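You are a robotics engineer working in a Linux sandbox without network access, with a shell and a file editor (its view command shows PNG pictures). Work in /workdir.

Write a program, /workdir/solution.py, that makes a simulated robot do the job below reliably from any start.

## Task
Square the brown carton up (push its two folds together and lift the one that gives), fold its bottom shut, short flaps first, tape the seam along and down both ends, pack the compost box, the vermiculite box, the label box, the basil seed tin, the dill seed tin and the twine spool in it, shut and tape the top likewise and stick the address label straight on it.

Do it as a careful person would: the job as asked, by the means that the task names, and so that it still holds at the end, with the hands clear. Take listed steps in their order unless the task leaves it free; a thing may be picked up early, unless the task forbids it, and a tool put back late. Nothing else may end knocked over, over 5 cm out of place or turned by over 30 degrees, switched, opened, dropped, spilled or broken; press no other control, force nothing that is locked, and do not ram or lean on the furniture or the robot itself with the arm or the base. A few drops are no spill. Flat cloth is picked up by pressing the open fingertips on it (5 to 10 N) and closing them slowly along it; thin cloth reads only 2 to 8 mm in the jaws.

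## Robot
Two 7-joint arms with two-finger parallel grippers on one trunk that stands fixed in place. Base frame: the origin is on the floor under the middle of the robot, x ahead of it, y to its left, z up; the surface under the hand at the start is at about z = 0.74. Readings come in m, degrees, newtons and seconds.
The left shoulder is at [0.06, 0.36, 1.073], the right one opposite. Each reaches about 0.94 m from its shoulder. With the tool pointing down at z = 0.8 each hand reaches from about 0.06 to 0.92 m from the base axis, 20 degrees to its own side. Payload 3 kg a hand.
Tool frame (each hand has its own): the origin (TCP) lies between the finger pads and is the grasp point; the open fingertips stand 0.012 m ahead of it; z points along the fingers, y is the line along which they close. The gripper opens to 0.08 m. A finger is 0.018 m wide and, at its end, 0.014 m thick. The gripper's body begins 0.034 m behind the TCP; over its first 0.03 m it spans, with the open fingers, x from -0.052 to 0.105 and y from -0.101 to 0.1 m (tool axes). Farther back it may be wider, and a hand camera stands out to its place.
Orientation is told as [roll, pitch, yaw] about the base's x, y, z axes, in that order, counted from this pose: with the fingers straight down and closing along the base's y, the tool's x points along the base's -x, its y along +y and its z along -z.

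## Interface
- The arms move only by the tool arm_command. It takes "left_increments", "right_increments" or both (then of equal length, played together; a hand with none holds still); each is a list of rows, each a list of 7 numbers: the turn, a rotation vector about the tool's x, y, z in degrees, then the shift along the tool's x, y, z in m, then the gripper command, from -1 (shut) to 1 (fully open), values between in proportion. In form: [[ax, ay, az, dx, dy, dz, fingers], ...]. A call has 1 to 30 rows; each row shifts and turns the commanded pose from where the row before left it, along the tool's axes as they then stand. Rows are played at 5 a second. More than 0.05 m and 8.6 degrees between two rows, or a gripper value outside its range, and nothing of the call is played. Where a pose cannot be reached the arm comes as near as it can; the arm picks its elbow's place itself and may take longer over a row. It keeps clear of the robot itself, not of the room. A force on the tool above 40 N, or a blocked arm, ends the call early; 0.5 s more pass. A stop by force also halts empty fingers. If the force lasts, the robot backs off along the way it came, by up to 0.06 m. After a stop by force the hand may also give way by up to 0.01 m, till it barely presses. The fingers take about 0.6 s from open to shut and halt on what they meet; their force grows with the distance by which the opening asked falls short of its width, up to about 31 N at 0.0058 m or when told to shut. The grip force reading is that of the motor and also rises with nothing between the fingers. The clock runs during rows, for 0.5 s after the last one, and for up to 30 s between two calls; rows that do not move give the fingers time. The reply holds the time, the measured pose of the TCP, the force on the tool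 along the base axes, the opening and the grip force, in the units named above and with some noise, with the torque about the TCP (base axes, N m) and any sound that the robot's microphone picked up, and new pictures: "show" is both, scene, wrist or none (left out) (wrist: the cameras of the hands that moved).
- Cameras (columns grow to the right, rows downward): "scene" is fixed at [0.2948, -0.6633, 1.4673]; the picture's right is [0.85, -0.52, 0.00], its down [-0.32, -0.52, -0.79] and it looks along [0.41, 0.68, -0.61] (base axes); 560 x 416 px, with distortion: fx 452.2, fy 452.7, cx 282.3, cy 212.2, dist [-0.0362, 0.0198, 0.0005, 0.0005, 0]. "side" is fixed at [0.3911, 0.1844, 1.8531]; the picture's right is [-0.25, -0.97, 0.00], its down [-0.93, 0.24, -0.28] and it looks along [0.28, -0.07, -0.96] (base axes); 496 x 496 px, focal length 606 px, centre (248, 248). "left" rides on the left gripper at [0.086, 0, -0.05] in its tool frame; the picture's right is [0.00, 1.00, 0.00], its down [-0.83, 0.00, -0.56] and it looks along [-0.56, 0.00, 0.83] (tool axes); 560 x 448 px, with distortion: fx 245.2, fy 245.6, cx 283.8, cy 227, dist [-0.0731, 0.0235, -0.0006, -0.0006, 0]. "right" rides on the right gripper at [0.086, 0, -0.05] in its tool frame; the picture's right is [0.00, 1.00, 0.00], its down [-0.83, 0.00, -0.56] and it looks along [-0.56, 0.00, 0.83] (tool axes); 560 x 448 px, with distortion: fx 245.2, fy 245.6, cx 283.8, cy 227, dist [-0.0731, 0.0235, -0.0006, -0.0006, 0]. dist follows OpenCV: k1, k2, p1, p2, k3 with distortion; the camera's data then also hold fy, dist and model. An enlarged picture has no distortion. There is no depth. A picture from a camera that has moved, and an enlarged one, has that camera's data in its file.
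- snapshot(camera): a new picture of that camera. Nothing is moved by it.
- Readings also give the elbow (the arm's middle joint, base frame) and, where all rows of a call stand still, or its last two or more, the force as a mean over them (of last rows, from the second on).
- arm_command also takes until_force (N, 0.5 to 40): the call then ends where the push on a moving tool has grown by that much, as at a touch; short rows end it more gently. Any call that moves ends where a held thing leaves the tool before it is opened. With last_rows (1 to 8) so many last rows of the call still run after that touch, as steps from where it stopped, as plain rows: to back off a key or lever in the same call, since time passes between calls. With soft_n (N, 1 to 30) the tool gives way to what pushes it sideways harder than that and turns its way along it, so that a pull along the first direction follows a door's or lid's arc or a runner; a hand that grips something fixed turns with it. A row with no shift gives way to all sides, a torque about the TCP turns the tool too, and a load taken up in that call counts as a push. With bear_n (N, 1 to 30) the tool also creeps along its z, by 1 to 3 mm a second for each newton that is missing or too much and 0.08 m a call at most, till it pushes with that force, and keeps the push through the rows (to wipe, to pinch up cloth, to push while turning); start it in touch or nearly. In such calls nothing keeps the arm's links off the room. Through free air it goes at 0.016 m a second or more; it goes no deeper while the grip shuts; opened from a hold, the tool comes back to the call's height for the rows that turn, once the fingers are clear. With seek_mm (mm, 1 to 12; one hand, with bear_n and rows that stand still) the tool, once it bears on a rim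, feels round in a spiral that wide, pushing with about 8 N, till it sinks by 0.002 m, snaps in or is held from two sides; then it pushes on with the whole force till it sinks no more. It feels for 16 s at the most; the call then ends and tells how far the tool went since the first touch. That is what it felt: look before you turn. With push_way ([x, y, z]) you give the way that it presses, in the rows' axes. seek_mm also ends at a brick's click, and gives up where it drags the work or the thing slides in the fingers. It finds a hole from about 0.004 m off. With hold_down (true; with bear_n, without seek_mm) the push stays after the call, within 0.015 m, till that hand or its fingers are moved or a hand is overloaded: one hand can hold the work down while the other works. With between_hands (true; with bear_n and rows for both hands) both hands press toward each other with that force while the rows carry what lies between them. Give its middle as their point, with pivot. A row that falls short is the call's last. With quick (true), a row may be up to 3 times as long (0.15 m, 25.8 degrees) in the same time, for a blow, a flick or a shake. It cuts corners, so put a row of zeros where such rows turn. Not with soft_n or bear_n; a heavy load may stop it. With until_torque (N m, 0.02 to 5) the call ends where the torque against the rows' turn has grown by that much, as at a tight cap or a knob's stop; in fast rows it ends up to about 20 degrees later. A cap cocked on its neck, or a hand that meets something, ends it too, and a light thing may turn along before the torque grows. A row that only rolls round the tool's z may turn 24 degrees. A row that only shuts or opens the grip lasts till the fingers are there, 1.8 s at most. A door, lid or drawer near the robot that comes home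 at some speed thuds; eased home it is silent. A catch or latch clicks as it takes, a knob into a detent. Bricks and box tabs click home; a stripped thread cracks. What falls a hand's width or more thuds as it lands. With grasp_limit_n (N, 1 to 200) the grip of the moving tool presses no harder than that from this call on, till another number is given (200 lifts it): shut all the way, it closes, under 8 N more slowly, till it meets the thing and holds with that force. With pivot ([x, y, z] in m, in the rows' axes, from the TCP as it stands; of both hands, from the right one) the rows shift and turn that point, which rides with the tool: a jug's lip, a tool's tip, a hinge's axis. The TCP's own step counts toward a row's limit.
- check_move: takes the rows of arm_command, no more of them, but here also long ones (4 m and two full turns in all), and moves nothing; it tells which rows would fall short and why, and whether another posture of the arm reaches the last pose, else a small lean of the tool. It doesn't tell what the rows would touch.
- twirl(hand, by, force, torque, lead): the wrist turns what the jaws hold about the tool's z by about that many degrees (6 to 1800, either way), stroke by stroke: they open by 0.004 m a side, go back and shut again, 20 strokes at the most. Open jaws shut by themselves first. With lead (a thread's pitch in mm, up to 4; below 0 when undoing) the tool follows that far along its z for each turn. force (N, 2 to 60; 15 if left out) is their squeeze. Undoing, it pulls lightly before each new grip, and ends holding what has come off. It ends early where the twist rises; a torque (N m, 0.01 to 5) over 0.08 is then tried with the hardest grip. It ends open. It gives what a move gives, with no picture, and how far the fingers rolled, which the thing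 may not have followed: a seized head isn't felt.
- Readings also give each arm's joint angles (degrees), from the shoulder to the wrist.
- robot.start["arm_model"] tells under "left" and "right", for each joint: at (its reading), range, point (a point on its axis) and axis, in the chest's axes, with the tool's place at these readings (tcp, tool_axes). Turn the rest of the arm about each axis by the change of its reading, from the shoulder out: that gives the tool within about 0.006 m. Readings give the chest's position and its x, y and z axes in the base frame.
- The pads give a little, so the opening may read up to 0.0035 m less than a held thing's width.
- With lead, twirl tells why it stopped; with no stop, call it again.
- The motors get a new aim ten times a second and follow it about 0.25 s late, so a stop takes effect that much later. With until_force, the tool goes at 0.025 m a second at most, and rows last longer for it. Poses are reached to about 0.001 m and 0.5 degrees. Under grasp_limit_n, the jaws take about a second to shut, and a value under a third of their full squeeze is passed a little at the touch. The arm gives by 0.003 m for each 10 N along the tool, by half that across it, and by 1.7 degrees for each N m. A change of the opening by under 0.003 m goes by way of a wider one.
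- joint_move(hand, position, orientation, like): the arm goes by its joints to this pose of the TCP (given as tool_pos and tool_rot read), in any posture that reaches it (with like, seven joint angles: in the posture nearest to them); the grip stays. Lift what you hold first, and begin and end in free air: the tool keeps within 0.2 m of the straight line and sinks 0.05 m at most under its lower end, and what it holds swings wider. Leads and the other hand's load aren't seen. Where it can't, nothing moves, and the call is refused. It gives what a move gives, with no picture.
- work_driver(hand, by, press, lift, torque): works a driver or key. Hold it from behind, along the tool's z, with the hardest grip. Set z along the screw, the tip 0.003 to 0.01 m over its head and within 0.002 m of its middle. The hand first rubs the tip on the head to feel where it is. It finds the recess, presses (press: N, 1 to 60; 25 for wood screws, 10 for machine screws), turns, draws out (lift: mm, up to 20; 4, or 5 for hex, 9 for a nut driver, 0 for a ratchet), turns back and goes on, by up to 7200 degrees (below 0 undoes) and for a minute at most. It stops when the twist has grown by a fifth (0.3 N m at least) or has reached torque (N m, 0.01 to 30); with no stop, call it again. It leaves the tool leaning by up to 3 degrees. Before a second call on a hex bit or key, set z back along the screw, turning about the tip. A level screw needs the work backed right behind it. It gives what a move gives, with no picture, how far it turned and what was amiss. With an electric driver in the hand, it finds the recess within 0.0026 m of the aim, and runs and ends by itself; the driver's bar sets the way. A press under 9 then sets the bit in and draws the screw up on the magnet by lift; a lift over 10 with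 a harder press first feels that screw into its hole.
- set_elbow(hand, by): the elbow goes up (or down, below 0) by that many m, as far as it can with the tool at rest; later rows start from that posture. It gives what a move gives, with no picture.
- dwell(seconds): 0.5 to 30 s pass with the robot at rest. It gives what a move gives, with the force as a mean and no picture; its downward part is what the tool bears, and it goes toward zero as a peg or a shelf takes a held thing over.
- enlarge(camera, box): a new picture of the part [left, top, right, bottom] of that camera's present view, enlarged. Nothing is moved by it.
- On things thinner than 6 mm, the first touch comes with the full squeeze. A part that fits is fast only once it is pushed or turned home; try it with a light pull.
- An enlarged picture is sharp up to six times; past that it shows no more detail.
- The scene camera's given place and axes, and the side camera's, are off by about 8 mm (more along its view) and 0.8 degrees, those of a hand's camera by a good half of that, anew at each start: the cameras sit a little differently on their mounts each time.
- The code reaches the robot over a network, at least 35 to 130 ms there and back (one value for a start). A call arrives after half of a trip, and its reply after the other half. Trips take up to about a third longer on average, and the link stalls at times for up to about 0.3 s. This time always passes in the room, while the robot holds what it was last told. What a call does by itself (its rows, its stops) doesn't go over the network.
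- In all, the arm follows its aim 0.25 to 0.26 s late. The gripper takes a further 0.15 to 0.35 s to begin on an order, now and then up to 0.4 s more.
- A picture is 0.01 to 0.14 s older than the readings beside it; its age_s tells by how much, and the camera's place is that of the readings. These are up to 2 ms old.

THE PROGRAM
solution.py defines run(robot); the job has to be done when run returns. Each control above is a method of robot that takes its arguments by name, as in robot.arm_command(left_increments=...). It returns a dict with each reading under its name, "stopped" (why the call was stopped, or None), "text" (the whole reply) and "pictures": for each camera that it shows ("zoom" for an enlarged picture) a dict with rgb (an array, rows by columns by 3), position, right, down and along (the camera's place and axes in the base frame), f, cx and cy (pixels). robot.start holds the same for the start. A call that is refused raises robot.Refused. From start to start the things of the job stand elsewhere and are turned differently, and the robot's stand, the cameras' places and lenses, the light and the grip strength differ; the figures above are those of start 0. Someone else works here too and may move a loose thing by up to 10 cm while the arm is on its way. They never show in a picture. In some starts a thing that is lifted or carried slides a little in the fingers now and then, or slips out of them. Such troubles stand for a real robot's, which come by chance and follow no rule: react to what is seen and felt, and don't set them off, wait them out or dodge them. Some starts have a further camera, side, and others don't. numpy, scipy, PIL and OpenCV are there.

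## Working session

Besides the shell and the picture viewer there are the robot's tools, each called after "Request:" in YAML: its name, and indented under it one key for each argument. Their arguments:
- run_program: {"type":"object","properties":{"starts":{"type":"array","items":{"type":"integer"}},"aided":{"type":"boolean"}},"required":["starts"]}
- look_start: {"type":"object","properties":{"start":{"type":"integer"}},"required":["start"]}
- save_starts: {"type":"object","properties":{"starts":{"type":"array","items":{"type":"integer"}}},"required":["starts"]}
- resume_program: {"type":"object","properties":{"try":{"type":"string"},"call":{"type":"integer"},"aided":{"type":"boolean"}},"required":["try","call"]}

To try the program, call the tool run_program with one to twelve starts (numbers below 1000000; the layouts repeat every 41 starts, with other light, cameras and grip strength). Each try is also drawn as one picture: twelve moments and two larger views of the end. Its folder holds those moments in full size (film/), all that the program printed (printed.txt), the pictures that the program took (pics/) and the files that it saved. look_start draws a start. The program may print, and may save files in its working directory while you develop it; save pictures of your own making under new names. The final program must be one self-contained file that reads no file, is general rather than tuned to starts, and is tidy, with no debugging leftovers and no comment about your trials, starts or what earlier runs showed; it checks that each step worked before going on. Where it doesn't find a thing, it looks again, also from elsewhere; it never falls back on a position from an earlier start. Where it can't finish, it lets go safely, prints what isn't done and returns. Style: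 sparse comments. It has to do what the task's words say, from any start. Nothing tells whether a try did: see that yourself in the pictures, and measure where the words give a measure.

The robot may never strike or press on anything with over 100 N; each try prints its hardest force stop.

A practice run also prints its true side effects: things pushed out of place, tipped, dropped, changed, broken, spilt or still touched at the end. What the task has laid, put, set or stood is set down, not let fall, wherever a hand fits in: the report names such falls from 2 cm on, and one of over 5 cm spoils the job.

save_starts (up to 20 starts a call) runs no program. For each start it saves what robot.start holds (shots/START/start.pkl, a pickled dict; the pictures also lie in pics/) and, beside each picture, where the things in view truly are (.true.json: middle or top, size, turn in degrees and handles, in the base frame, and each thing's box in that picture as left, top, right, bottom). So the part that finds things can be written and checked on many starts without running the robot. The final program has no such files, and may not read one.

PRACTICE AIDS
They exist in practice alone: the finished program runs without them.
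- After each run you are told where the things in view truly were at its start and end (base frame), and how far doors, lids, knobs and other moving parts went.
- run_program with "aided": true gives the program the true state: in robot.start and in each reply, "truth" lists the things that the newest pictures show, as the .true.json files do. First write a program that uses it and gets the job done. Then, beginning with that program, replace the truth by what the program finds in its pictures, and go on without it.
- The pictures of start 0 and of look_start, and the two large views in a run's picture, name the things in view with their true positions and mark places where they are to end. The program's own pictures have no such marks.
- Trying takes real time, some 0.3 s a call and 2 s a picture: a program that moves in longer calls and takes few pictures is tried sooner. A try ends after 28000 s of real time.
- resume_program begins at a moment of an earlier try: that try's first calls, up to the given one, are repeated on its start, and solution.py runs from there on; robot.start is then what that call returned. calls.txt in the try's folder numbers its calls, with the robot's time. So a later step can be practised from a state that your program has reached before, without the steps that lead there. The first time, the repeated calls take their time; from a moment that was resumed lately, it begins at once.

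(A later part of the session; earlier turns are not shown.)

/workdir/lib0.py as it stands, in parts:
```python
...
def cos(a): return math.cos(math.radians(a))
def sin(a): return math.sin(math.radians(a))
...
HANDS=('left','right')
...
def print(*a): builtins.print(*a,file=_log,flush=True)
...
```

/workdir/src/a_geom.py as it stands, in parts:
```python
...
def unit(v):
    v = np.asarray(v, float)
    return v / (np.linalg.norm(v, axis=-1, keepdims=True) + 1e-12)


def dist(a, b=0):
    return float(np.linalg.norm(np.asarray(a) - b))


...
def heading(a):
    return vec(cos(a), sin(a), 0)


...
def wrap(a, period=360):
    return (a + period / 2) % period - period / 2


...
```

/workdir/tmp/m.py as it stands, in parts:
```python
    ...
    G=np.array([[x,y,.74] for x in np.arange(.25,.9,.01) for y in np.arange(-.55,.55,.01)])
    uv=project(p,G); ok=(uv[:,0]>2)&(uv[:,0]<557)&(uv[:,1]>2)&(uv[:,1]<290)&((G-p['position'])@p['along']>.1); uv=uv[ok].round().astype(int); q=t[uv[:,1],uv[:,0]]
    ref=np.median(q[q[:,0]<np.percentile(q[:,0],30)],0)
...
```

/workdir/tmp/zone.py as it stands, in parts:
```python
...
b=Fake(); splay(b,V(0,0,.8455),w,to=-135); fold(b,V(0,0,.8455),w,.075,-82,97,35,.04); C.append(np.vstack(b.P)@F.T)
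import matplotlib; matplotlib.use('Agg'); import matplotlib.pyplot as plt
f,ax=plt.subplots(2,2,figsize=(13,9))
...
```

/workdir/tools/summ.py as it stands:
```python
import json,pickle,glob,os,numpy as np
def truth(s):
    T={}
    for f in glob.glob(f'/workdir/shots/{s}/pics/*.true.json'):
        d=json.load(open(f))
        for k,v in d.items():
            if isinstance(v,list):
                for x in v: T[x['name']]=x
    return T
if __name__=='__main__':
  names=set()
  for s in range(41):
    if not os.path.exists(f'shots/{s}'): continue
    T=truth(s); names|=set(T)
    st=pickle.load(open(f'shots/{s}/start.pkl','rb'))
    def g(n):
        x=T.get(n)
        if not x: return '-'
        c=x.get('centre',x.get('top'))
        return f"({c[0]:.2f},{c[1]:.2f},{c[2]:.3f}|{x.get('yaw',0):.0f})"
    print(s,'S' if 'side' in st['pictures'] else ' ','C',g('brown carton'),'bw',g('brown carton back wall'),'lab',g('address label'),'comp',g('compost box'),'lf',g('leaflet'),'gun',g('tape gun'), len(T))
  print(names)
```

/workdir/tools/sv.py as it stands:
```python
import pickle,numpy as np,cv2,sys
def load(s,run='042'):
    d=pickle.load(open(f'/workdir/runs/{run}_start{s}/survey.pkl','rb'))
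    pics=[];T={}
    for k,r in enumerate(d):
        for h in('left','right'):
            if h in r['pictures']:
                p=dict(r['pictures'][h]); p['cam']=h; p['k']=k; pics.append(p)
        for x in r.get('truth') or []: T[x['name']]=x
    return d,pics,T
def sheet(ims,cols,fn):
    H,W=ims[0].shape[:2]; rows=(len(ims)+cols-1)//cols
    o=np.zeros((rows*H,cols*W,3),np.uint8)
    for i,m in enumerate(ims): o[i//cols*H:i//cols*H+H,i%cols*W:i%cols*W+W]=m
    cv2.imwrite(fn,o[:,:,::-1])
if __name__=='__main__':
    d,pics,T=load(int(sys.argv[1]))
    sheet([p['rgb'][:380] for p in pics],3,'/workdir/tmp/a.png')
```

View /workdir/tmp/a.png

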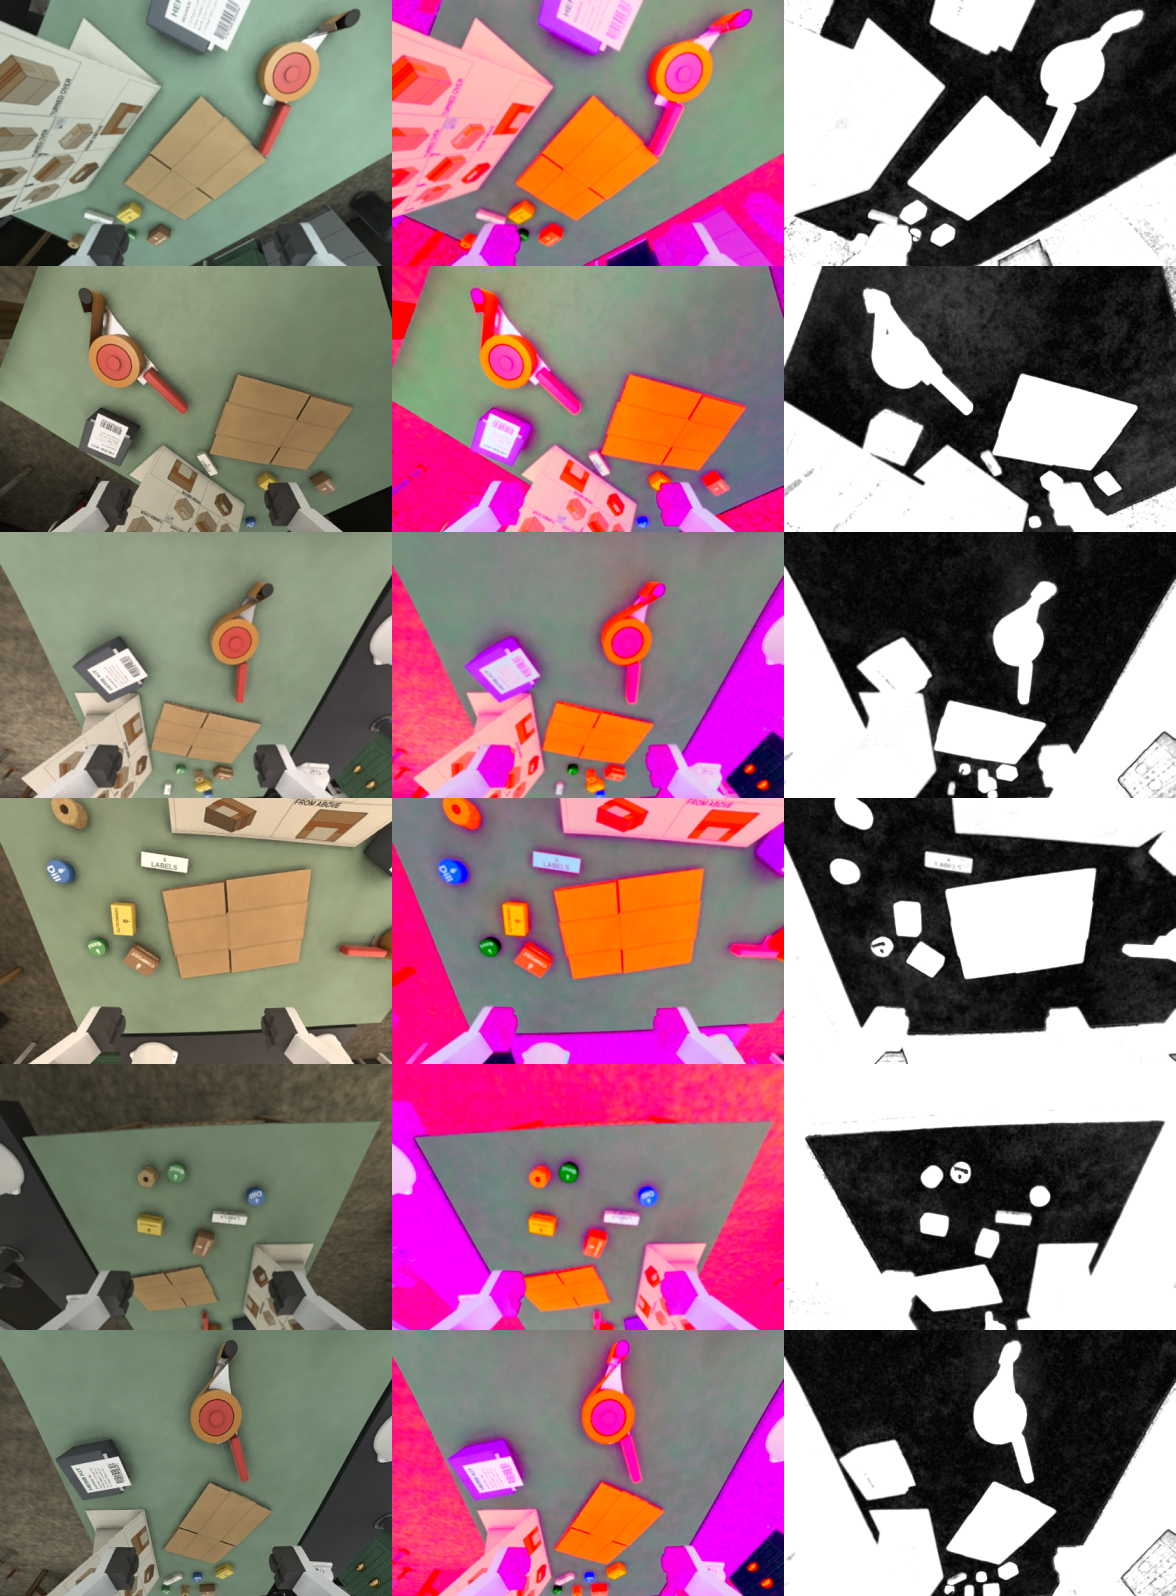

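```bash
cd /workdir && python3 - <<'E'
s=open('tmp/zone.py').read()
s=s[:s.index('import matplotlib')]+'''
for P,t in zip(C,('square','up','over','splay')):
    for z in(.775,.79,.81,.83):
        Q=P[P[:,2]<z]
        if len(Q): print(t,z,'u',Q[:,0].min().round(3),Q[:,0].max().round(3),'v',Q[:,1].min().round(3),Q[:,1].max().round(3), 'neg',np.round([Q[Q[:,0]<0][:,1].min(),Q[Q[:,0]<0][:,1].max()],2) if (Q[:,0]<0).any() else '')
'''
open('tmp/zone.py','w').write(s)
E
python3 tmp/zone.py; python3 - <<'E'
import sys; sys.path.insert(0,'/workdir/tools')
from sv import *
for s in range(1,13):
    d,p,T=load(s); print(s,[(n[:8],T[n]['centre'][:2],T[n]['yaw']) for n in('brown carton','red tape gun','leaflet','label feeder') if n in T], T['red tape gun']['handles'])
E
```

```text
square 0.775 u -0.362 0.285 v -0.056 0.056 neg [-0.06  0.06]
square 0.79 u -0.362 0.285 v -0.102 0.102 neg [-0.1  0.1]
square 0.81 u -0.362 0.297 v -0.102 0.102 neg [-0.1  0.1]
square 0.83 u -0.362 0.297 v -0.109 0.102 neg [-0.1  0.1]
up 0.81 u -0.181 0.224 v 0.11 0.135 neg [0.13 0.13]
up 0.83 u -0.203 0.249 v 0.095 0.174 neg [0.13 0.17]
over 0.775 u -0.181 0.224 v -0.158 -0.143 neg [-0.16 -0.15]
over 0.79 u -0.203 0.278 v -0.17 -0.044 neg [-0.17 -0.07]
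over 0.81 u -0.215 0.278 v -0.193 0.1 neg [-0.19 -0.06]
over 0.83 u -0.276 0.278 v -0.208 0.138 neg [-0.21  0.11]
splay 0.81 u -0.029 0.029 v -0.127 0.127 neg [-0.13  0.13]
splay 0.83 u -0.029 0.029 v -0.229 0.229 neg [-0.23  0.23]
1 [('brown ca', [0.693, 0.097], 92.0), ('red tape', [0.675, 0.481], 122.0), ('leaflet', [0.392, 0.081], 92.0), ('label fe', [0.436, 0.445], 110.0)] [[0.739, 0.411, 0.769]]
2 [('brown ca', [0.484, 0.05], 166.0), ('red tape', [0.586, -0.391], -73.0), ('label fe', [0.802, -0.296], -78.0)] [[0.542, -0.307, 0.769]]
3 [('brown ca', [0.597, 0.087], -117.0), ('red tape', [0.575, -0.352], -67.0), ('leaflet', [0.888, 0.124], -89.0), ('label fe', [0.883, -0.25], -79.0)] [[0.522, -0.273, 0.769]]
4 [('brown ca', [0.477, 0.008], -171.0), ('red tape', [0.526, -0.403], -96.0), ('label fe', [0.925, -0.315], -115.0)] [[0.518, -0.308, 0.769]]
5 [('brown ca', [0.615, 0.093], -123.0), ('red tape', [0.597, -0.323], -94.0), ('label fe', [0.871, -0.286], -107.0)] [[0.587, -0.229, 0.769]]
6 [('brown ca', [0.564, 0.168], -80.0), ('red tape', [0.542, -0.373], -92.0), ('leaflet', [0.881, 0.055], -90.0), ('label fe', [0.797, -0.259], -115.0)] [[0.529, -0.279, 0.769]]
7 [('brown ca', [0.611, 0.082], -98.0), ('red tape', [0.593, -0.431], -84.0), ('leaflet', [0.844, 0.024], -95.0), ('label fe', [0.8, -0.354], -75.0)] [[0.566, -0.339, 0.769]]
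8 [('brown ca', [0.616, 0.035], -98.0), ('red tape', [0.487, -0.391], -83.0), ('label fe', [0.857, -0.345], -116.0)] [[0.457, -0.3, 0.769]]
9 [('brown ca', [0.655, 0.029], 163.0), ('red tape', [0.525, -0.295], -83.0), ('label fe', [0.833, -0.25], -63.0)] [[0.497, -0.205, 0.769]]
10 [('brown ca', [0.552, -0.183], -164.0), ('red tape', [0.645, -0.512], -88.0), ('leaflet', [0.897, -0.138], -89.0), ('label fe', [0.832, -0.48], -65.0)] [[0.625, -0.419, 0.769]]
11 [('brown ca', [0.482, 0.021], -58.0), ('red tape', [0.668, -0.441], -93.0), ('label fe', [0.863, -0.383], -75.0)] [[0.655, -0.347, 0.769]]
12 [('brown ca', [0.584, -0.068], -165.0), ('red tape', [0.66, -0.512], -84.0)] [[0.634, -0.421, 0.769]]
```

```bash
cd /workdir && cat > src/c_see.py <<'E'


# ---------------------------------------------------------------- seeing

CELL = 0.004
BARE = 0.075


def block(x0, x1, y0, y1, z0, z1):
    return np.array([(x, y, z) for x in (x0, x1) for y in (y0, y1) for z in (z0, z1)])


def slab(length, width, height):
    return block(-length / 2, length / 2, -width / 2, width / 2, 0, height)


def drum(x, y, r, z0, z1):
    return np.array([(x + r * cos(a), y + r * sin(a), z) for a in range(0, 360, 15) for z in (z0, z1)])


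def hull(points):
    return cv2.convexHull(np.ascontiguousarray(points[:, :2], np.float32), returnPoints=False)[:, 0]


def depth_in(polygon, points):
    """How far the points lie inside a convex counter-clockwise polygon (below zero: outside)."""
    edge = unit(np.roll(polygon, -1, 0) - polygon)
    offset = points[:, None, :2] - polygon
    return (edge[:, 0] * offset[..., 1] - edge[:, 1] * offset[..., 0]).min(1)


def placed(points, pose):
    c, s = cos(pose[2]), sin(pose[2])
    return points @ vec((c, s, 0), (-s, c, 0), (0, 0, 1)) + (pose[0], pose[1], TABLE)


class Thing:
    """Convex parts on the table; the pose is x, y, yaw and any shape values."""

    def __init__(self, name, colour, parts, period, face=None, veils=()):
        self.name, self.colour, self.parts, self.period = name, colour, parts, period
        self.face = face or parts[:1]
        self.veils = list(veils)
        self.pose = None

    def shape(self, pose):
        return self.parts

    def contrast(self, view):
        return view.busy

    def centre(self, height=0.0):
        return vec(self.pose[0], self.pose[1], TABLE + height)

    def axis(self):
        return heading(self.pose[2])

    def footprint(self, pose=None):
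        pose = self.pose if pose is None else pose
        points = placed(np.vstack(self.shape(pose) + self.veils), pose)[:, :2]
        return points[hull(points)]


class View:
    """A hand camera's picture, with colours measured against the bare table."""

    def __init__(self, picture, mount, gap, bare):
        self.eye = vec(*picture['position'])
        self.axes = np.array([picture[k] for k in ('right', 'down', 'along')], float)
        self.focal = vec(picture['f'], picture.get('fy', picture['f']))
        self.middle = vec(picture['cx'], picture['cy'])
        self.lens = picture.get('dist', [0] * 5)
        self.mount = mount
        log = np.log(cv2.GaussianBlur(picture['rgb'].astype(np.float32), (0, 0), 0.7) + 6)
        tone = np.dstack([log[..., 0] - log[..., 1], log[..., 2] - log[..., 1], log[..., 1]])
        self.clear = np.zeros(tone.shape[:2], np.uint8)
        self.clear[3:-3, 3:-3] = 1
        for side in (1, -1):
            finger = np.vstack([block(-0.013, 0.013, gap / 2 - 0.003, gap / 2 + 0.02, -0.005, 0.015),
                                block(-0.02, 0.02, gap / 2 - 0.003, gap / 2 + 0.045, -0.04, -0.02)])
            outline = self.distort((finger * (1, side, 1) - CAMERA) @ CAMERA_AXES)
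            cv2.fillConvexPoly(self.clear, outline[hull(outline)].astype(np.int32), 0)
        values, seen = self.sample(tone, grid(0.22, 0.95, -0.55, 0.55, TABLE, 0.008).reshape(-1, 3))
        values = values[seen]
        if len(values) > 50:
            greenest = np.median(values[values[:, 0] <= np.percentile(values[:, 0], 20)], 0)
            if bare is None or dist(greenest[:2], bare[:2]) < 0.16:
                bare = greenest
                for _ in range(4):
                    alike = np.hypot(*(values - bare)[:, :2].T) < 0.06
                    bare = np.median(values[alike], 0) if alike.any() else bare
        self.bare = bare
        self.tone = (tone - bare).astype(np.float32)
        self.busy = np.hypot(self.tone[..., 0], self.tone[..., 1])

    def local(self, points, mount=None):
        m = self.mount if mount is None else mount
        p = (points - self.eye) @ self.axes.T
        return p @ vec((1, m[2], -m[1]), (-m[2], 1, m[0]), (m[1], -m[0], 1)) + m[3:]

    def distort(self, p):
        x, y = np.clip(p[..., :2] / np.maximum(p[..., 2:], 0.01), -2.5, 2.5).T
        k1, k2, p1, p2, k3 = self.lens
        r2 = x * x + y * y
        gain = 1 + r2 * (k1 + r2 * (k2 + r2 * k3))
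        bent = [x * gain + 2 * p1 * x * y + p2 * (r2 + 2 * x * x), y * gain + p1 * (r2 + 2 * y * y) + 2 * p2 * x * y]
        return np.array(bent).T * self.focal + self.middle

    def pixels(self, points, mount=None):
        return self.distort(self.local(points, mount))

    def sample(self, image, points):
        """The image's values where the points show, and which of them are in view."""
        h, w = self.clear.shape
        at = np.clip(self.pixels(points).round(), 0, (w - 1, h - 1)).astype(int)
        return image[at[..., 1], at[..., 0]], self.clear[at[..., 1], at[..., 0]] > 0

    def likeness(self, colour):
        low, high = vec(*colour).T
        return ((self.tone > low) & (self.tone < high)).all(-1)

    def outline(self, thing, pose):
        """Points on the thing's silhouette, as weights on its corners, with outward pixel normals."""
        parts = thing.shape(pose)
        solids = [placed(p, pose) for p in parts + thing.veils]
        local = [self.local(s) for s in solids]
        flat = [p[:, :2] / np.maximum(p[:, 2:], 0.01) for p in local]
        rings = [hull(f) for f in flat]
        corners = np.vstack(solids[:len(parts)])
        weights, tangents, first = [], [], 0
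        for k, part in enumerate(parts):
            for i, j in zip(rings[k], np.roll(rings[k], -1)):
                if min(local[k][i, 2], local[k][j, 2]) < 0.03:
                    continue
                n = int(min(30, 1 + dist(flat[k][i], flat[k][j]) * self.focal[0] / 6))
                share = (np.arange(n) + 0.5) / n
                w = np.zeros((n, len(corners)))
                w[:, first + i], w[:, first + j] = 1 - share, share
                p = self.local(w @ corners)
                free = np.ones(n, bool)
                for other, ring in enumerate(rings):
                    if other != k:
                        free &= depth_in(flat[other][ring], p[:, :2] / p[:, 2:]) < 0.001
                weights.append(w[free])
                tangents += [unit(solids[k][j] - solids[k][i])] * int(free.sum())
            first += len(part)
        if not tangents:
            return np.zeros((0, len(corners))), np.zeros((0, 2)), np.zeros((0, 2))
        weights = np.vstack(weights)
        at = self.pixels(weights @ corners)
        along = unit(self.pixels(weights @ corners + 0.001 * np.array(tangents)) - at)
        seen = self.sample(self.clear, weights @ corners)[1]
        return weights[seen], at[seen], (along[:, ::-1] * (1, -1))[seen]

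    def edges(self, image, at, normal, reach):
        """Offset along each normal to the nearest drop of the image; nan if none, inf if all is bare."""
        t = np.arange(-reach - 4, reach + 3.1, 0.5)
        where = (at[:, None] + normal[:, None] * t[:, None]).T[::-1]
        value = map_coordinates(image, where, order=1, mode='nearest').T
        clear = map_coordinates(self.clear, where, order=0).T > 0
        window = np.lib.stride_tricks.sliding_window_view(value, 15, axis=1)
        drop = (window[..., 7:9] > BARE).all(-1) & (window[..., 9:] <= BARE).all(-1)
        drop &= np.lib.stride_tricks.sliding_window_view(clear, 15, axis=1).all(-1)
        best = np.where(drop, np.abs(t[8:-6] - 1), 1e3).argmin(1)
        rows = np.arange(len(at))
        w = window[rows, best]
        half = (w[:, 1:9].max(1) + w[:, 11:].mean(1)) / 2
        last = 13 - (w[:, 13::-1] >= half[:, None]).argmax(1)
        part = (w[rows, last] - half) / (w[rows, last] - w[rows, last + 1] + 1e-9)
        offset = t[best + last] + 0.5 * np.clip(part, 0, 1)
        empty = value[:, np.abs(t + 2).argmin()] <= BARE
        return np.where(drop.any(1), offset, np.where(empty, np.inf, np.nan))


def grid(x0, x1, y0, y1, z, step=CELL):
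    x, y = np.meshgrid(np.arange(x0, x1, step), np.arange(y0, y1, step))
    return np.dstack([x, y, np.full(x.shape, z)])


def fit(things, views, reaches, mounts=()):
    """Fits the things' poses, and the given camera mounts, to their silhouettes."""
    cuts = np.cumsum([len(t.pose) for t in things] + [6] * len(mounts))[:-1]
    scale = np.concatenate([vec(0.001, 0.001, *[1] * (len(t.pose) - 2)) for t in things]
                           + [vec(0.008, 0.008, 0.008, 0.004, 0.004, 0.004)] * len(mounts))
    stiff = np.concatenate([np.full(len(t.pose), 0.02) for t in things] + [np.full(6, 1.0)] * len(mounts))
    prior = np.concatenate([t.pose for t in things] + [np.zeros(6)] * len(mounts))
    for reach in reaches:
        matches = []
        for view in views:
            slot = [len(things) + i for i, m in enumerate(mounts) if m is view.mount]
            for k, thing in enumerate(things):
                weights, at, normal = view.outline(thing, thing.pose)
                if len(at):
                    offset = view.edges(thing.contrast(view), at, normal, reach)
                    ok = np.isfinite(offset)
                    matches.append((view, slot, k, weights[ok], normal[ok], (at * normal).sum(1)[ok] + offset[ok]))

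        def residuals(x):
            values = np.split(x * scale, cuts)
            corners = [placed(np.vstack(t.shape(p)), p) for t, p in zip(things, values)]
            out = [(view.pixels(w @ corners[k], values[slot[0]] if slot else None) * normal).sum(1) - target
                   for view, slot, k, w, normal, target in matches]
            return np.concatenate(out + [(x - prior / scale) * stiff])

        start = np.concatenate([t.pose for t in things] + list(mounts)) / scale
        solved = least_squares(residuals, start, loss='cauchy', f_scale=reach / 5, max_nfev=6).x
        values = np.split(solved * scale, cuts)
        for thing, pose in zip(things, values):
            thing.pose = pose
        for mount, value in zip(mounts, values[len(things):]):
            mount[:] = value


def agreement(thing, views, tolerance=1.5):
    """Share of the telling silhouette points that lie on an edge, and the share of all points."""
    good = telling = total = 0
    for view in views:
        _, at, normal = view.outline(thing, thing.pose)
        if len(at):
            offset = view.edges(thing.contrast(view), at, normal, 8)
            slack = max(tolerance, 0.0015 * view.focal[0] / dist(view.eye, thing.centre()))
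            good += (np.abs(offset) < slack).sum()
            telling += (~np.isnan(offset)).sum()
            total += len(at)
    return good / max(telling, 8), good / max(total, 8)


def candidates(thing, views, near, taken):
    """Poses at which the thing's coloured face fits the pictures, best first."""
    x0, x1, y0, y1 = (0.1, 1.1, -0.8, 0.8) if near is None else np.repeat(near[:2], 2) + 0.36 * vec(-1, 1, -1, 1)
    cells = grid(x0, x1, y0, y1, TABLE + thing.face[0][:, 2].max())
    votes, count = np.zeros((2, *cells.shape[:2]), np.float32)
    for view in views:
        alike, seen = view.sample(view.likeness(thing.colour), cells)
        weight = seen / np.maximum(np.linalg.norm(cells - view.eye, axis=-1), 0.2) ** 2
        votes += alike * weight
        count += weight
    heat = votes / (count + 0.2)
    pixel = lambda points, x, y: ((points[:, :2] - (x, y)) / CELL).round().astype(np.int32)
    for other in taken:
        cv2.fillConvexPoly(heat, pixel(other.footprint(), x0, y0), 0)
    size = int(np.abs(np.vstack(thing.face)[:, :2]).max() * 1.42 / CELL) + 5
    scores = []
    yaws = np.arange(0, max(thing.period, 1), 10)
    for yaw in yaws:
        inside = np.zeros((2 * size + 1,) * 2, np.uint8)
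        for face in thing.face:
            points = placed(face, (0, 0, yaw))
            cv2.fillConvexPoly(inside, pixel(points[hull(points)], -size * CELL, -size * CELL), 1)
        rim = cv2.dilate(inside, np.ones((9, 9))) - cv2.dilate(inside, np.ones((3, 3)))
        kernel = inside / inside.sum() - 0.8 * rim / rim.sum()
        scores.append(cv2.filter2D(heat, -1, kernel, borderType=cv2.BORDER_CONSTANT))
    best, which = np.max(scores, 0), np.argmax(scores, 0)
    if near is not None:
        best[np.linalg.norm(cells[..., :2] - near[:2], axis=-1) > 0.2] = 0
    for _ in range(3):
        i, j = np.unravel_index(best.argmax(), best.shape)
        if best[i, j] < 0.12:
            return
        yield vec(*cells[i, j, :2], yaws[which[i, j]])
        cv2.circle(best, (int(j), int(i)), 8, 0, -1)


def find(thing, views, near=None, taken=(), tolerance=1.5):
    before = thing.pose
    for pose in candidates(thing, views, near, taken):
        thing.pose = pose
        fit([thing], views, (16, 8, 4))
        sure, share = agreement(thing, views, tolerance)
        if sure > 0.7 and share > 0.3:
            return True
    thing.pose = before
    return False
E
cat > src/d_things.py <<'E'


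# ---------------------------------------------------------------- the things of the job

# Colours: ranges of log(red/green), log(blue/green) and log(green) over the table's.
BROWN = ((0.17, 0.55), (-0.32, 0.03), (-1.2, 0.4))
YELLOW = ((0.1, 0.42), (-1.2, -0.28), (-0.6, 0.8))
WHITE = ((0.0, 0.24), (0.07, 0.33), (0.2, 1.2))
GREEN = ((-0.9, -0.1), (-0.5, 0.05), (-0.9, 0.5))
BLUE = ((-0.7, 0.03), (0.3, 1.3), (-0.9, 0.4))
RED = ((0.6, 1.8), (-0.08, 0.4), (-1.5, 0.2))
CREAM = ((0.06, 0.22), (-0.01, 0.14), (-0.3, 0.6))
SLATE = ((-0.1, 0.22), (0.16, 0.7), (-3.0, -0.35))


class Good(Thing):
    def __init__(self, name, colour, size, round_=False):
        parts = [drum(0, 0, size[0] / 2, 0, size[2]) if round_ else slab(*size)]
        super().__init__(name, colour, parts, 0 if round_ else 180)
        self.size = size


class Label(Thing):
    """The label on its feeder; its x runs from the overhanging end to the far one."""

    def __init__(self):
        super().__init__('address label', WHITE, [block(-0.057, 0.057, -0.038, 0.038, 0.075, 0.075)], 180)

    def contrast(self, view):
        light = cv2.morphologyEx(view.tone[..., 2], cv2.MORPH_CLOSE, np.ones((5, 5)))
        return 0.4 * np.maximum(light, -0.3)


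def make_things():
    flat = Thing('flat carton', BROWN, [slab(0.359, 0.101, 0.011), slab(0.352, 0.252, 0.011)], 180,
                 face=[slab(0.356, 0.252, 0.011)])
    handle = block(0.1615, 0.292, -0.044, -0.024, 0.012, 0.046)
    plate = np.vstack([drum(0, 0, 0.014, 0, 0.058), block(0.01, 0.165, -0.06, 0.0, 0, 0.01)])
    gun = Thing('tape gun', RED, [handle, drum(0.105, -0.06, 0.053, 0.005, 0.053)], 360,
                face=[handle, drum(0.105, -0.06, 0.036, 0.05, 0.053)], veils=[plate])
    tent = np.vstack([slab(0.42, 0.193, 0), block(-0.21, 0.21, -0.002, 0.002, 0.265, 0.265)])
    leaflet = Thing('leaflet', CREAM, [tent], 180, face=[slab(0.42, 0.15, 0.06)])
    goods = [Good('compost box', BROWN, (0.078, 0.052, 0.04)),
             Good('vermiculite box', YELLOW, (0.07, 0.045, 0.036)),
             Good('label box', WHITE, (0.098, 0.028, 0.02)),
             Good('basil seed tin', GREEN, (0.045, 0.045, 0.025), True),
             Good('dill seed tin', BLUE, (0.045, 0.045, 0.025), True),
             Good('twine spool', BROWN, (0.042, 0.042, 0.04), True)]
    return flat, gun, Label(), leaflet, goods
E
cat > src/b_arm.py <<'E'
CAMERA = vec(0.086, 0, -0.05)
CAMERA_AXES = vec((0, -0.827, -0.5623), (1, 0, 0), (0, -0.5623, 0.827))
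E
cat > tools/vt.py <<'E'
import sys,time,glob; sys.path.insert(0,'/workdir/tools')
from sv import *
exec(''.join(open(f).read() for f in sorted(glob.glob('/workdir/src/[a-d]_*.py'))))
np.set_printoptions(precision=2,suppress=True,linewidth=170)
def truepose(th,T):
    n={'flat carton':'brown carton','tape gun':'red tape gun'}.get(th.name,th.name)
    if n not in T: return None
    x=T[n]; c=np.array(x['centre'][:2]); y=x['yaw']
    if n=='brown carton': c=c+.0745*heading(y)[:2]
    if n=='red tape gun': y+=180; c=c-.139*heading(y)[:2]+.0515*heading(y+90)[:2]
    if n=='address label': y+=90
    return vec(*c,y)
def err(th,T):
    t=truepose(th,T)
    if t is None or th.pose is None: return None
    d=th.pose[:2]-t[:2]; return vec(d@heading(t[2])[:2]*1e3,d@heading(t[2]+90)[:2]*1e3,wrap(th.pose[2]-t[2],th.period) if th.period else 0)
def mkviews(d,pics):
    M={h:np.zeros(6) for h in HANDS}; vs=[]; bare={h:None for h in HANDS}
    for p in pics[2:]:
        v=View(p,M[p['cam']],.08,bare[p['cam']]); v.rgb=p['rgb']; bare[p['cam']]=v.bare; vs.append(v)
    return M,vs
def draw(vs,things,fn,sc=1,cols=3):
    ims=[]
    for v in vs:
        im=cv2.resize(v.rgb,None,fx=sc,fy=sc,interpolation=cv2.INTER_CUBIC); 
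        for th in things:
            if th.pose is None: continue
            _,at,n=v.outline(th,th.pose)
            if not len(at): continue
            o=v.edges(th.contrast(v),at,n,8)
            for a,e in zip(at,o): cv2.circle(im,tuple(((a+.5)*sc).astype(int).tolist()),1,(255,255,0) if np.isnan(e) else (0,0,255) if abs(e)<1.5 else (255,0,0),-1)
        ims.append(im[:int(380*sc)])
    sheet(ims,cols,fn)
def survey(s,run='042'):
    d,pics,T=load(s,run); M,vs=mkviews(d,pics)
    flat,gun,label,leaf,goods=make_things()
    ok=find(flat,vs,tolerance=6); fit([flat],vs,(10,5),list(M.values()))
    got=[flat]
    for th in [gun,label,leaf]+goods:
        if find(th,vs,taken=got): got.append(th)
    fit([t for t in got if t not in(leaf,label)],vs,(4,3),list(M.values()))
    fit([t for t in got if t in(leaf,label)],vs,(4,3))
    return M,vs,[flat,gun,label,leaf]+goods,T
if __name__=='__main__':
    for s in map(int,sys.argv[1:]):
        t0=time.time(); M,vs,ths,T=survey(s)
        print(s,round(time.time()-t0,1),M['left']*1e3,M['right']*1e3)
        print('   ',' | '.join(f"{t.name[:5]} {np.round(err(t,T),1) if err(t,T) is not None else None} {np.round(agreement(t,vs),2) if t.pose is not None else 'MISS'}" for t in ths))
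    draw(vs[:9],ths,'/workdir/tmp/a.png')
E
python3 tools/vt.py 1 2 3
```

```text
1 5.3 [  8.77  -3.86  -2.81   1.18   3.78 -12.57] [-5.61  2.13 -3.42  2.2  -2.4  -3.65]
    flat  [ 1.6 -0.5 -0.3] [0.93 0.89] | tape  [-0.3 -3.5  0.5] [0.94 0.81] | addre [-1.2  1.6 -0.1] [0.94 0.9 ] | leafl None MISS | compo [ 0.6 -0.1  0.4] [0.98 0.96] | vermi [-0.8 -0.8  0.4] [0.96 0.94] | label [-0.4  1.7 -0.3] [0.99 0.98] | basil [-0.9 -1.1  0. ] [0.85 0.84] | dill  [0.3 2.3 0. ] [0.95 0.69] | twine [-0.9  0.6  0. ] [0.99 0.92]
2 8.4 [-2.71  1.67 -2.53 -0.93  5.13 -0.29] [-1.26 -5.16 -1.59 -2.8   0.99  2.8 ]
    flat  [-0.7  0.2 -0.1] [0.91 0.78] | tape  [-3.4 -4.9  1.2] [0.89 0.83] | addre [-0.3  0.3  0.3] [0.98 0.95] | leafl None MISS | compo [-0.3 -0.8 -0.1] [1.   0.99] | vermi [-2.  -0.4 -0.2] [1.   0.99] | label [ 2.3 -1.5  0.7] [0.99 0.95] | basil [-0.4 -3.   0. ] [0.92 0.91] | dill  [-0.3 -2.3  0. ] [0.99 0.97] | twine [ 0.8 -0.   0. ] [1.   0.99]
3 5.7 [-3.58 -3.74  2.61  1.5   6.23 -1.85] [-4.86 -0.89 -1.15  3.28  0.68 -0.61]
    flat  [ 0.4 -1.4 -0.5] [0.89 0.89] | tape  [-2.7 -6.   1.1] [0.86 0.8 ] | addre [0.6 1.3 0.4] [0.91 0.88] | leafl None MISS | compo [-0.1  2.3 -0.2] [1.   0.99] | vermi [-0.3 -0.4 -0. ] [0.99 0.98] | label [-881.  -155.7   49. ] [0.86 0.32] | basil [2.6 0.9 0. ] [0.84 0.79] | dill  [ 0.3 -1.4  0. ] [0.92 0.9 ] | twine [ 1.1 -2.5  0. ] [1. 1.]
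```

View /workdir/tmp/a.png

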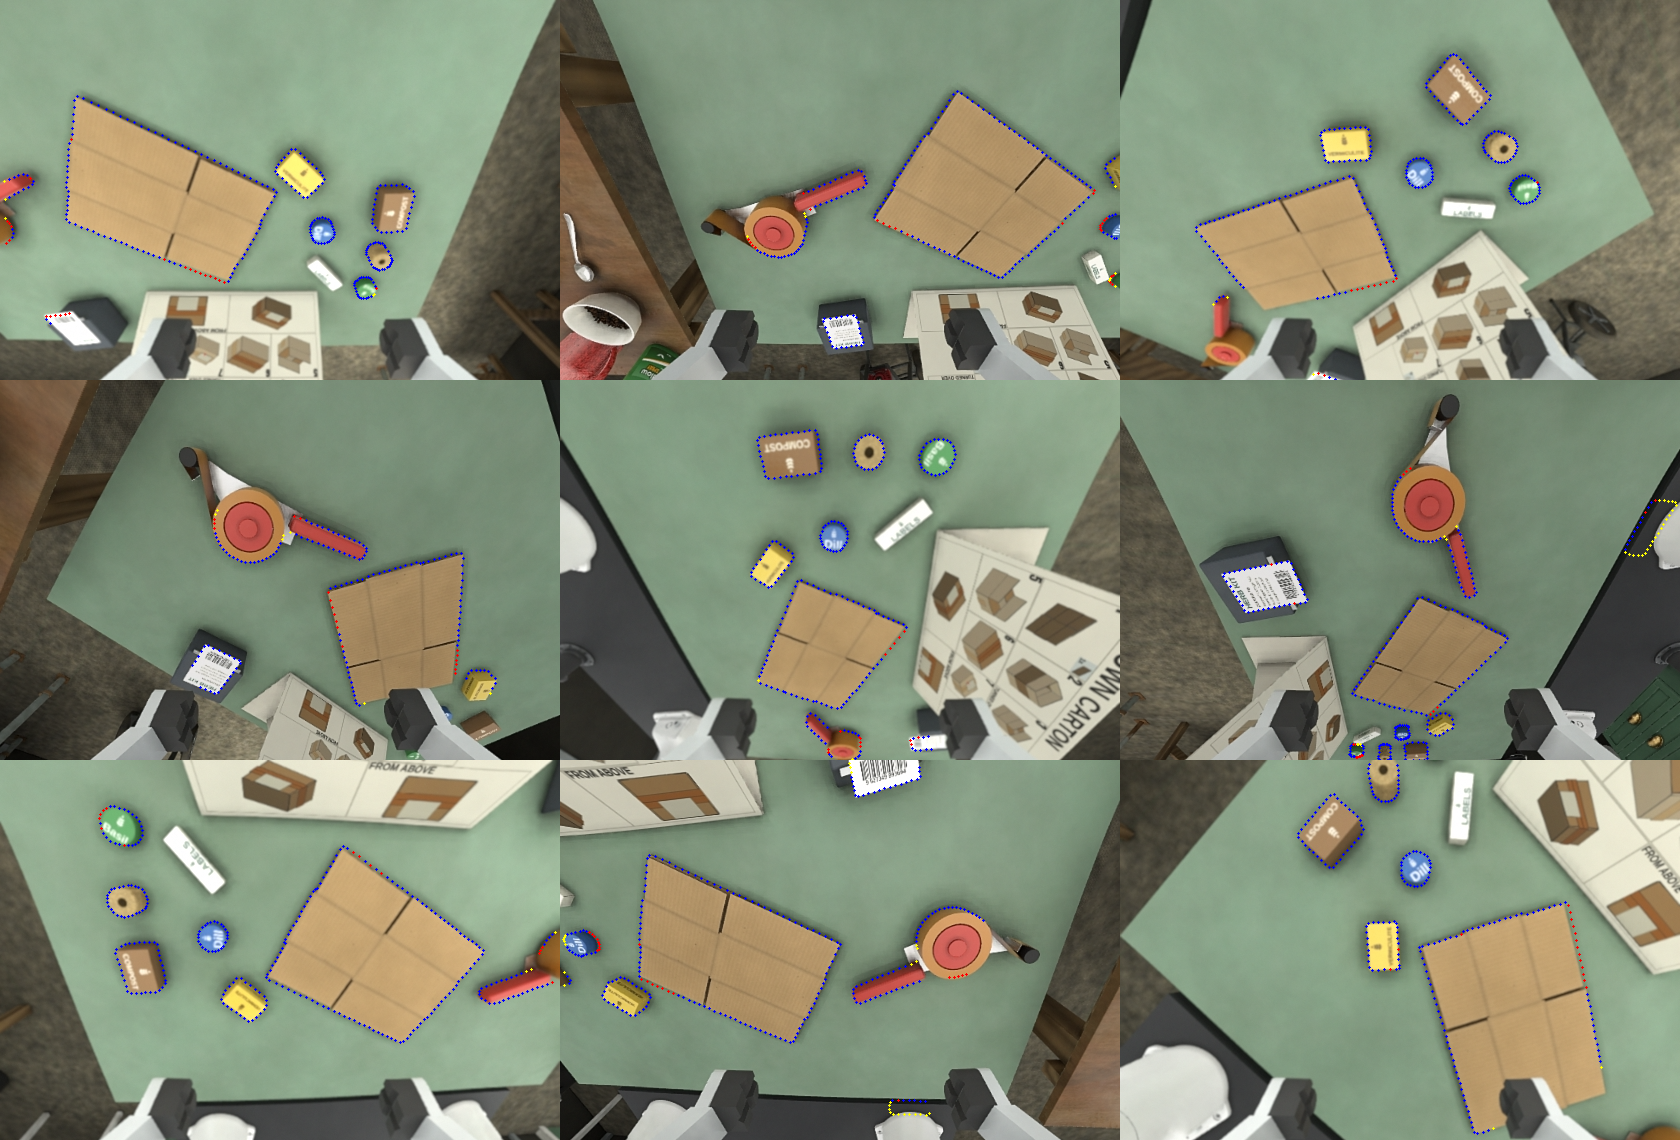

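```bash
cd /workdir && cat > tmp/dim.py <<'E'
import sys; sys.path.insert(0,'/workdir/tools')
from vt import *
class F(Thing):
    def shape(s,p):
        def pr(a,b,y): return np.array([(x,k*y,z) for x,z in((a,0),(a,.007),(-.03,.0128),(b,.0128),(b,.0053),(.03,0)) for k in(1,-1)])
        e=p[3:]*1e-3
        return [pr(-.1795-e[0],.1795+e[0],.0505),pr(-.176-e[1],.176+e[2],.126+e[3])]
class G(Thing):
    def shape(s,p):
        e=p[3:]*1e-3
        return [block(.17,.292+e[0],-.044-e[1],-.024+e[1],.012-e[2],.046+e[2]),drum(.105+e[3],-.06+e[4],.053+e[5],.005,.053),drum(0,0,.012+e[6],.004,.054)]
A=[];B=[];R=[]
for s in range(1,13):
    d,pics,T=load(s); M,vs=mkviews(d,pics)
    flat,gun,label,leaf,goods=make_things()
    f=F('flat carton',BROWN,[0],360,face=[0]); f.pose=np.r_[truepose(f,T),0,0,0,0]
    g=G('tape gun',RED,[0],360,face=[0],veils=[block(0.012, 0.165, -0.06, 0.0, 0, 0.01),np.vstack([drum(.012,-.022,.008,.004,.054),drum(.07,-.08,.008,.004,.054)])]); g.pose=np.r_[truepose(g,T),[0]*7]
    for t in goods: t.pose=truepose(t,T)
    fit([f]+goods,vs,(10,5,3,3),list(M.values())); fit([g],vs,(8,5,3))
    print(s,err(f,T),f.pose[3:],'gun',err(g,T),g.pose[3:]); A.append(np.r_[err(f,T),f.pose[3:]]); B.append(np.r_[err(g,T),g.pose[3:]])
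    print('    goods',np.round([np.hypot(*err(t,T)[:2]) for t in goods],1),M['left']*1e3,M['right']*1e3)
    row=[]
    for v in vs:
        o=[];N=[]
        for t in [f]+goods:
            _,at,n=v.outline(t,t.pose)
            if len(at): e=v.edges(t.contrast(v),at,n,4); k=np.isfinite(e); o+=list(e[k]); N+=list(n[k])
        o=np.array(o);N=np.array(N); c=np.linalg.lstsq(np.c_[N,np.ones(len(o))],o,rcond=None)[0]; row.append(c)
    R.append(row)
print(np.mean(A,0),np.std(A,0)); print(np.mean(B,0),np.std(B,0)); print(np.mean(R,0).T); print(np.std(R,0).T)
E
python3 tmp/dim.py
```

```text
1 [ 0.73  0.01 -0.18] [ 1.17  1.16  0.93 -0.1 ] gun [-0.08 -2.48  0.31] [-1.31  1.01 -2.91 -0.64  0.63  1.49 -0.51]
    goods [0.3 1.  1.5 1.  1.8 1.1] [  6.83  -5.06  -2.9    2.12   2.61 -12.48] [-3.08 -0.46 -5.04  3.36 -0.77 -4.7 ]
2 [-0.88  0.04 -0.16] [ 1.24  1.22  1.08 -0.18] gun [-1.54 -0.9   0.35] [ 0.3   1.34 -3.43 -1.69 -0.13  2.14 -0.47]
    goods [1.3 2.1 3.2 3.  2.5 1. ] [-1.58  2.81 -2.42 -1.62  5.55  1.18] [-1.28 -5.85 -3.41 -2.17  1.06  3.57]
3 [ 0.54 -0.64 -0.29] [1.76 1.61 1.45 0.37] gun [-1.42 -2.33  0.28] [ 0.5   1.01 -3.06 -1.14 -0.01  1.78 -0.25]
    goods [1.2 0.9 0.2 0.7 0.6 1.3] [-1.93 -4.13  6.81  1.33  6.76  1.37] [-3.61 -0.28 -1.11  2.57  1.32 -1.12]
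4 [41.26 -0.57 -0.54] [ 42.47  42.42 -41.53  -0.67] gun [ 0.43 -1.37  0.48] [-0.44  1.12 -3.95 -2.2   0.01  1.55 -0.57]
    goods [2.2 2.3 2.4 2.3 1.5 1.4] [ 1.38  0.87 -1.42  1.4   1.4  -2.94] [ 5.06 -2.14 -7.34  4.46  3.82  2.09]
5 [ 1.46  0.76 -0.17] [1.59 1.61 1.41 0.1 ] gun [-0.51 -1.99  0.27] [-6.8   1.54 -3.62 -2.22  0.08  2.05 -0.45]
    goods [1.6 1.6 1.5 0.9 1.2 2. ] [ 1.56  2.71  2.45  0.59 -1.83 -7.33] [-6.2   0.61  4.34  5.5   0.55 -0.29]
6 [-0.37  1.98 -0.08] [2.8  2.67 2.52 1.4 ] gun [-0.9   0.17 -0.31] [ 1.27  1.83 -3.99 -1.72  0.15  2.57 -0.07]
    goods [3.5 3.  3.4 3.9 4.4 3.7] [-0.21  4.64  0.52 -5.1  -3.83 -1.76] [-0.25  5.    2.18  3.62 -1.49  6.05]
7 [0.2  0.73 0.4 ] [2.64 2.45 2.32 1.85] gun [-2.73  0.82 -0.19] [ 1.96  0.78 -1.62 -0.54 -0.23  2.62 -0.43]
    goods [1.5 1.  1.8 2.5 0.7 1. ] [ 1.68  4.84  5.03 -4.38 -2.32  5.4 ] [-5.43 -8.2   1.13 -1.52 -5.36 -0.29]
8 [0.97 0.39 0.11] [1.48 1.3  1.06 0.43] gun [-1.17 -4.46  0.93] [-0.03  0.92 -3.41 -1.82 -0.24  1.6  -0.76]
    goods [0.9 0.6 0.2 0.4 0.5 0.3] [ 6.19  2.17  2.22 -2.23 -1.86 -0.82] [12.26  1.07 -5.61 -1.26  0.52  1.14]
9 [ 0.1  -0.11  0.35] [ 1.06  1.13  0.92 -0.19] gun [ 0.16 -2.1   0.1 ] [ 0.05  1.28 -3.47 -1.23  0.22  1.99 -0.22]
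    goods [0.9 0.2 0.6 0.6 0.4 0.2] [ -5.   -12.83  -1.42  -2.26   0.7   -2.  ] [ 0.15 -6.11 -3.28 -5.47 -1.79 -1.98]
10 [-1.08 -0.22  0.02] [ 0.64  0.73  0.67 -0.47] gun [ 1.55 -1.35  0.09] [-0.9   1.34 -3.74 -2.06 -0.58  1.4  -1.4 ]
    goods [0.8 1.7 1.7 1.4 1.6 1.4] [ 6.08 -1.81  1.73  1.2  -2.88 -4.68] [ 4.33  6.59  8.25 -3.29  1.15 -5.17]
11 [ 0.71 -1.94 -0.42] [2.29 2.25 2.12 0.96] gun [-4.97 -1.86  0.63] [ 2.28  0.81 -2.78 -0.5  -0.41  2.31 -0.54]
    goods [1.7 1.3 0.6 1.  1.1 1.5] [ 0.41  2.53  7.09  0.28 -0.46  2.41] [ 1.01 -6.43 10.07  1.22  0.82  0.15]
12 [0.88 0.84 0.33] [2.43 2.62 2.27 0.58] gun [-4.81 -1.15  0.07] [ 2.23  0.8  -2.46 -0.81 -0.14  2.34 -0.36]
    goods [1.1 0.6 2.1 1.3 0.5 1. ] [5.81 3.46 3.06 0.4  1.74 3.86] [ 5.79  0.   -5.48 -0.79 -0.76 12.15]
[ 3.71  0.11 -0.05  5.13  5.1  -2.07  0.34] [11.34  0.93  0.29 11.28 11.27 11.92  0.73]
[-1.33 -1.58  0.25 -0.07  1.15 -3.2  -1.38 -0.05  1.99 -0.5 ] [1.9  1.28 0.32 2.33 0.31 0.65 0.62 0.3  0.41 0.32]
[[ 0.03  0.08 -0.07 -0.1  -0.1  -0.13  0.03 -0.02 -0.01  0.27]
 [ 0.03 -0.15 -0.02  0.13  0.09 -0.    0.03 -0.06 -0.13 -0.03]
 [-0.1  -0.18  0.02 -0.08  0.03 -0.27  0.01 -0.18  0.03 -0.12]]
[[0.08 0.2  0.1  0.22 0.05 0.17 0.13 0.14 0.11 0.13]
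 [0.08 0.32 0.17 0.2  0.11 0.13 0.17 0.12 0.19 0.12]
 [0.1  0.13 0.11 0.13 0.11 0.1  0.08 0.13 0.13 0.16]]
```

```bash
cd /workdir && python3 - <<'E'
s=open('src/c_see.py').read()
s=s.replace("""        return p @ vec((1, m[2], -m[1]), (-m[2], 1, m[0]), (m[1], -m[0], 1)) + m[3:]""","""        return p @ vec((1, m[2], -m[1]), (-m[2], 1, m[0]), (m[1], -m[0], 1 + m[7])) + m[3:6]""")
s=s.replace("[6] * len(mounts)","[8] * len(mounts)").replace("0.004, 0.004, 0.004)] * len(mounts)","0.004, 0.004, 0.004, 0.5, FS)] * len(mounts)").replace("np.full(6, 1.0)","np.full(8, 1.0)").replace("[np.zeros(6)]","[np.zeros(8)]")
s=s.replace("""            out = [(view.pixels(w @ corners[k], values[slot[0]] if slot else None) * normal).sum(1) - target
                   for view, slot, k, w, normal, target in matches]
""","""            out = []
            for view, slot, k, w, normal, target in matches:
                mount = values[slot[0]] if slot else view.mount
                out.append((view.pixels(w @ corners[k], mount) * normal).sum(1) + mount[6] - target)
""")
s=s.replace("CELL = 0.004","FS = 0.01\nCELL = 0.004")
open('src/c_see.py','w').write(s)
s=open('tools/vt.py').read().replace("np.zeros(6)","np.zeros(8)"); open('tools/vt.py','w').write(s)
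s=open('tmp/dim.py').read().replace("    fit([f]+goods,vs,(10,5,3,3)","    FIX\n    fit([f]+goods,vs,(10,5,3,3)").replace("    FIX\n","").replace("print(s,err(f,T),f.pose[3:],'gun',err(g,T),g.pose[3:]);","print(s,err(f,T),f.pose[3:],'gun',err(g,T),end=' ');").replace("M['left']*1e3,M['right']*1e3","M['left'][5:]*[1e3,1,1e3],M['right'][5:]*[1e3,1,1e3]").replace("e=p[3:]*1e-3\n        return [pr","e=p[3:]*1e-3\n        return [pr")
open('tmp/dim.py','w').write(s)
E
python3 tmp/dim.py
```

```text
1 [ 0.75  0.12 -0.2 ] [1.42 1.4  1.13 0.13] gun [-0.02 -2.56  0.3 ]     goods [0.5 1.1 1.7 0.8 1.9 1. ] [-12.14  -0.22  -1.37] [-4.5  -0.05 -1.08]
2 [-1.11  0.31 -0.17] [1.49 1.4  1.37 0.16] gun [-1.66 -0.83  0.33]     goods [1.4 2.2 2.9 2.9 2.4 1.1] [-0.6  -0.06  4.87] [ 5.74 -0.29 -5.19]
3 [ 0.97 -0.32 -0.32] [1.96 1.89 1.56 0.67] gun [-1.2  -2.31  0.28]     goods [0.8 1.1 0.2 0.3 0.5 0.9] [2.1  0.13 0.24] [-0.06 -0.28 -3.5 ]
4 [17.98 -0.1  -0.51] [ 19.51  19.42 -17.54  -0.03] gun [ 0.25 -1.69  0.53]     goods [2.5 3.  2.5 2.1 1.6 1.5] [-8.   -0.11 11.21] [ 5.64 -0.33 -8.9 ]
5 [ 1.65  0.94 -0.21] [1.71 1.71 1.5  0.24] gun [-0.35 -1.94  0.27]     goods [1.7 2.1 1.7 1.  1.2 2.1] [-5.82  0.05 -2.96] [-0.08 -0.16 -1.14]
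6 [-0.07  1.94 -0.07] [2.89 2.72 2.58 1.42] gun [-0.74  0.27 -0.31]     goods [3.7 3.2 3.5 4.3 5.  4.4] [ 0.49  0.17 -3.14] [ 6.26 -0.14 -1.19]
7 [0.79 0.85 0.37] [2.71 2.58 2.41 1.98] gun [-2.1   1.02 -0.23]     goods [1.7 1.3 2.3 3.  0.8 1.2] [3.74 0.26 6.99] [-0.48 -0.24 -1.19]
8 [1.11 0.49 0.09] [1.75 1.57 1.32 0.76] gun [-1.03 -4.59  0.98]     goods [1.  0.7 0.3 0.3 0.6 0.4] [-0.47 -0.03 -0.14] [ 4.48 -0.21 -7.66]
9 [0.27 0.71 0.16] [1.81 1.87 1.6  0.25] gun [ 1.51 -1.94  0.18]     goods [1.  1.2 1.3 1.1 1.5 0.7] [-3.61  0.06  5.89] [-9.47 -0.5  14.14]
10 [-0.98 -0.12  0.02] [ 0.99  1.24  0.88 -0.15] gun [ 1.37 -1.56  0.11]     goods [0.8 1.3 1.5 0.9 1.2 1.2] [-4.9  -0.06  0.26] [-4.58 -0.23 -1.28]
11 [ 0.93 -2.1  -0.41] [2.24 2.25 2.03 0.92] gun [-4.95 -1.84  0.62]     goods [1.7 1.3 0.8 0.8 1.1 1.4] [0.77 0.15 4.64] [ 1.58 -0.07 -3.87]
12 [0.85 1.08 0.31] [2.52 2.74 2.36 0.74] gun [-4.73 -1.08  0.09]     goods [1.1 0.4 2.2 1.4 0.7 0.9] [2.49 0.01 3.73] [ 9.2  -0.18  6.2 ]
[ 1.93  0.32 -0.08  3.42  3.4   0.1   0.59] [4.9  0.95 0.26 4.88 4.86 5.34 0.6 ]
[-1.14 -1.59  0.26 -0.03  1.54 -3.48 -1.53 -0.01  2.3  -0.11] [1.96 1.35 0.34 2.58 0.31 0.57 0.68 0.38 0.34 0.35]
[[ 0.08  0.   -0.07 -0.15 -0.13 -0.14 -0.    0.   -0.02  0.25]
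 [ 0.02 -0.1  -0.06  0.15  0.07 -0.01  0.04 -0.03 -0.17  0.04]
 [-0.11 -0.28  0.01 -0.22  0.04 -0.32  0.   -0.26  0.01 -0.24]]
[[0.07 0.16 0.1  0.23 0.08 0.21 0.12 0.07 0.12 0.14]
 [0.1  0.14 0.13 0.25 0.11 0.11 0.18 0.12 0.19 0.11]
 [0.14 0.15 0.16 0.15 0.13 0.12 0.1  0.16 0.17 0.25]]
```

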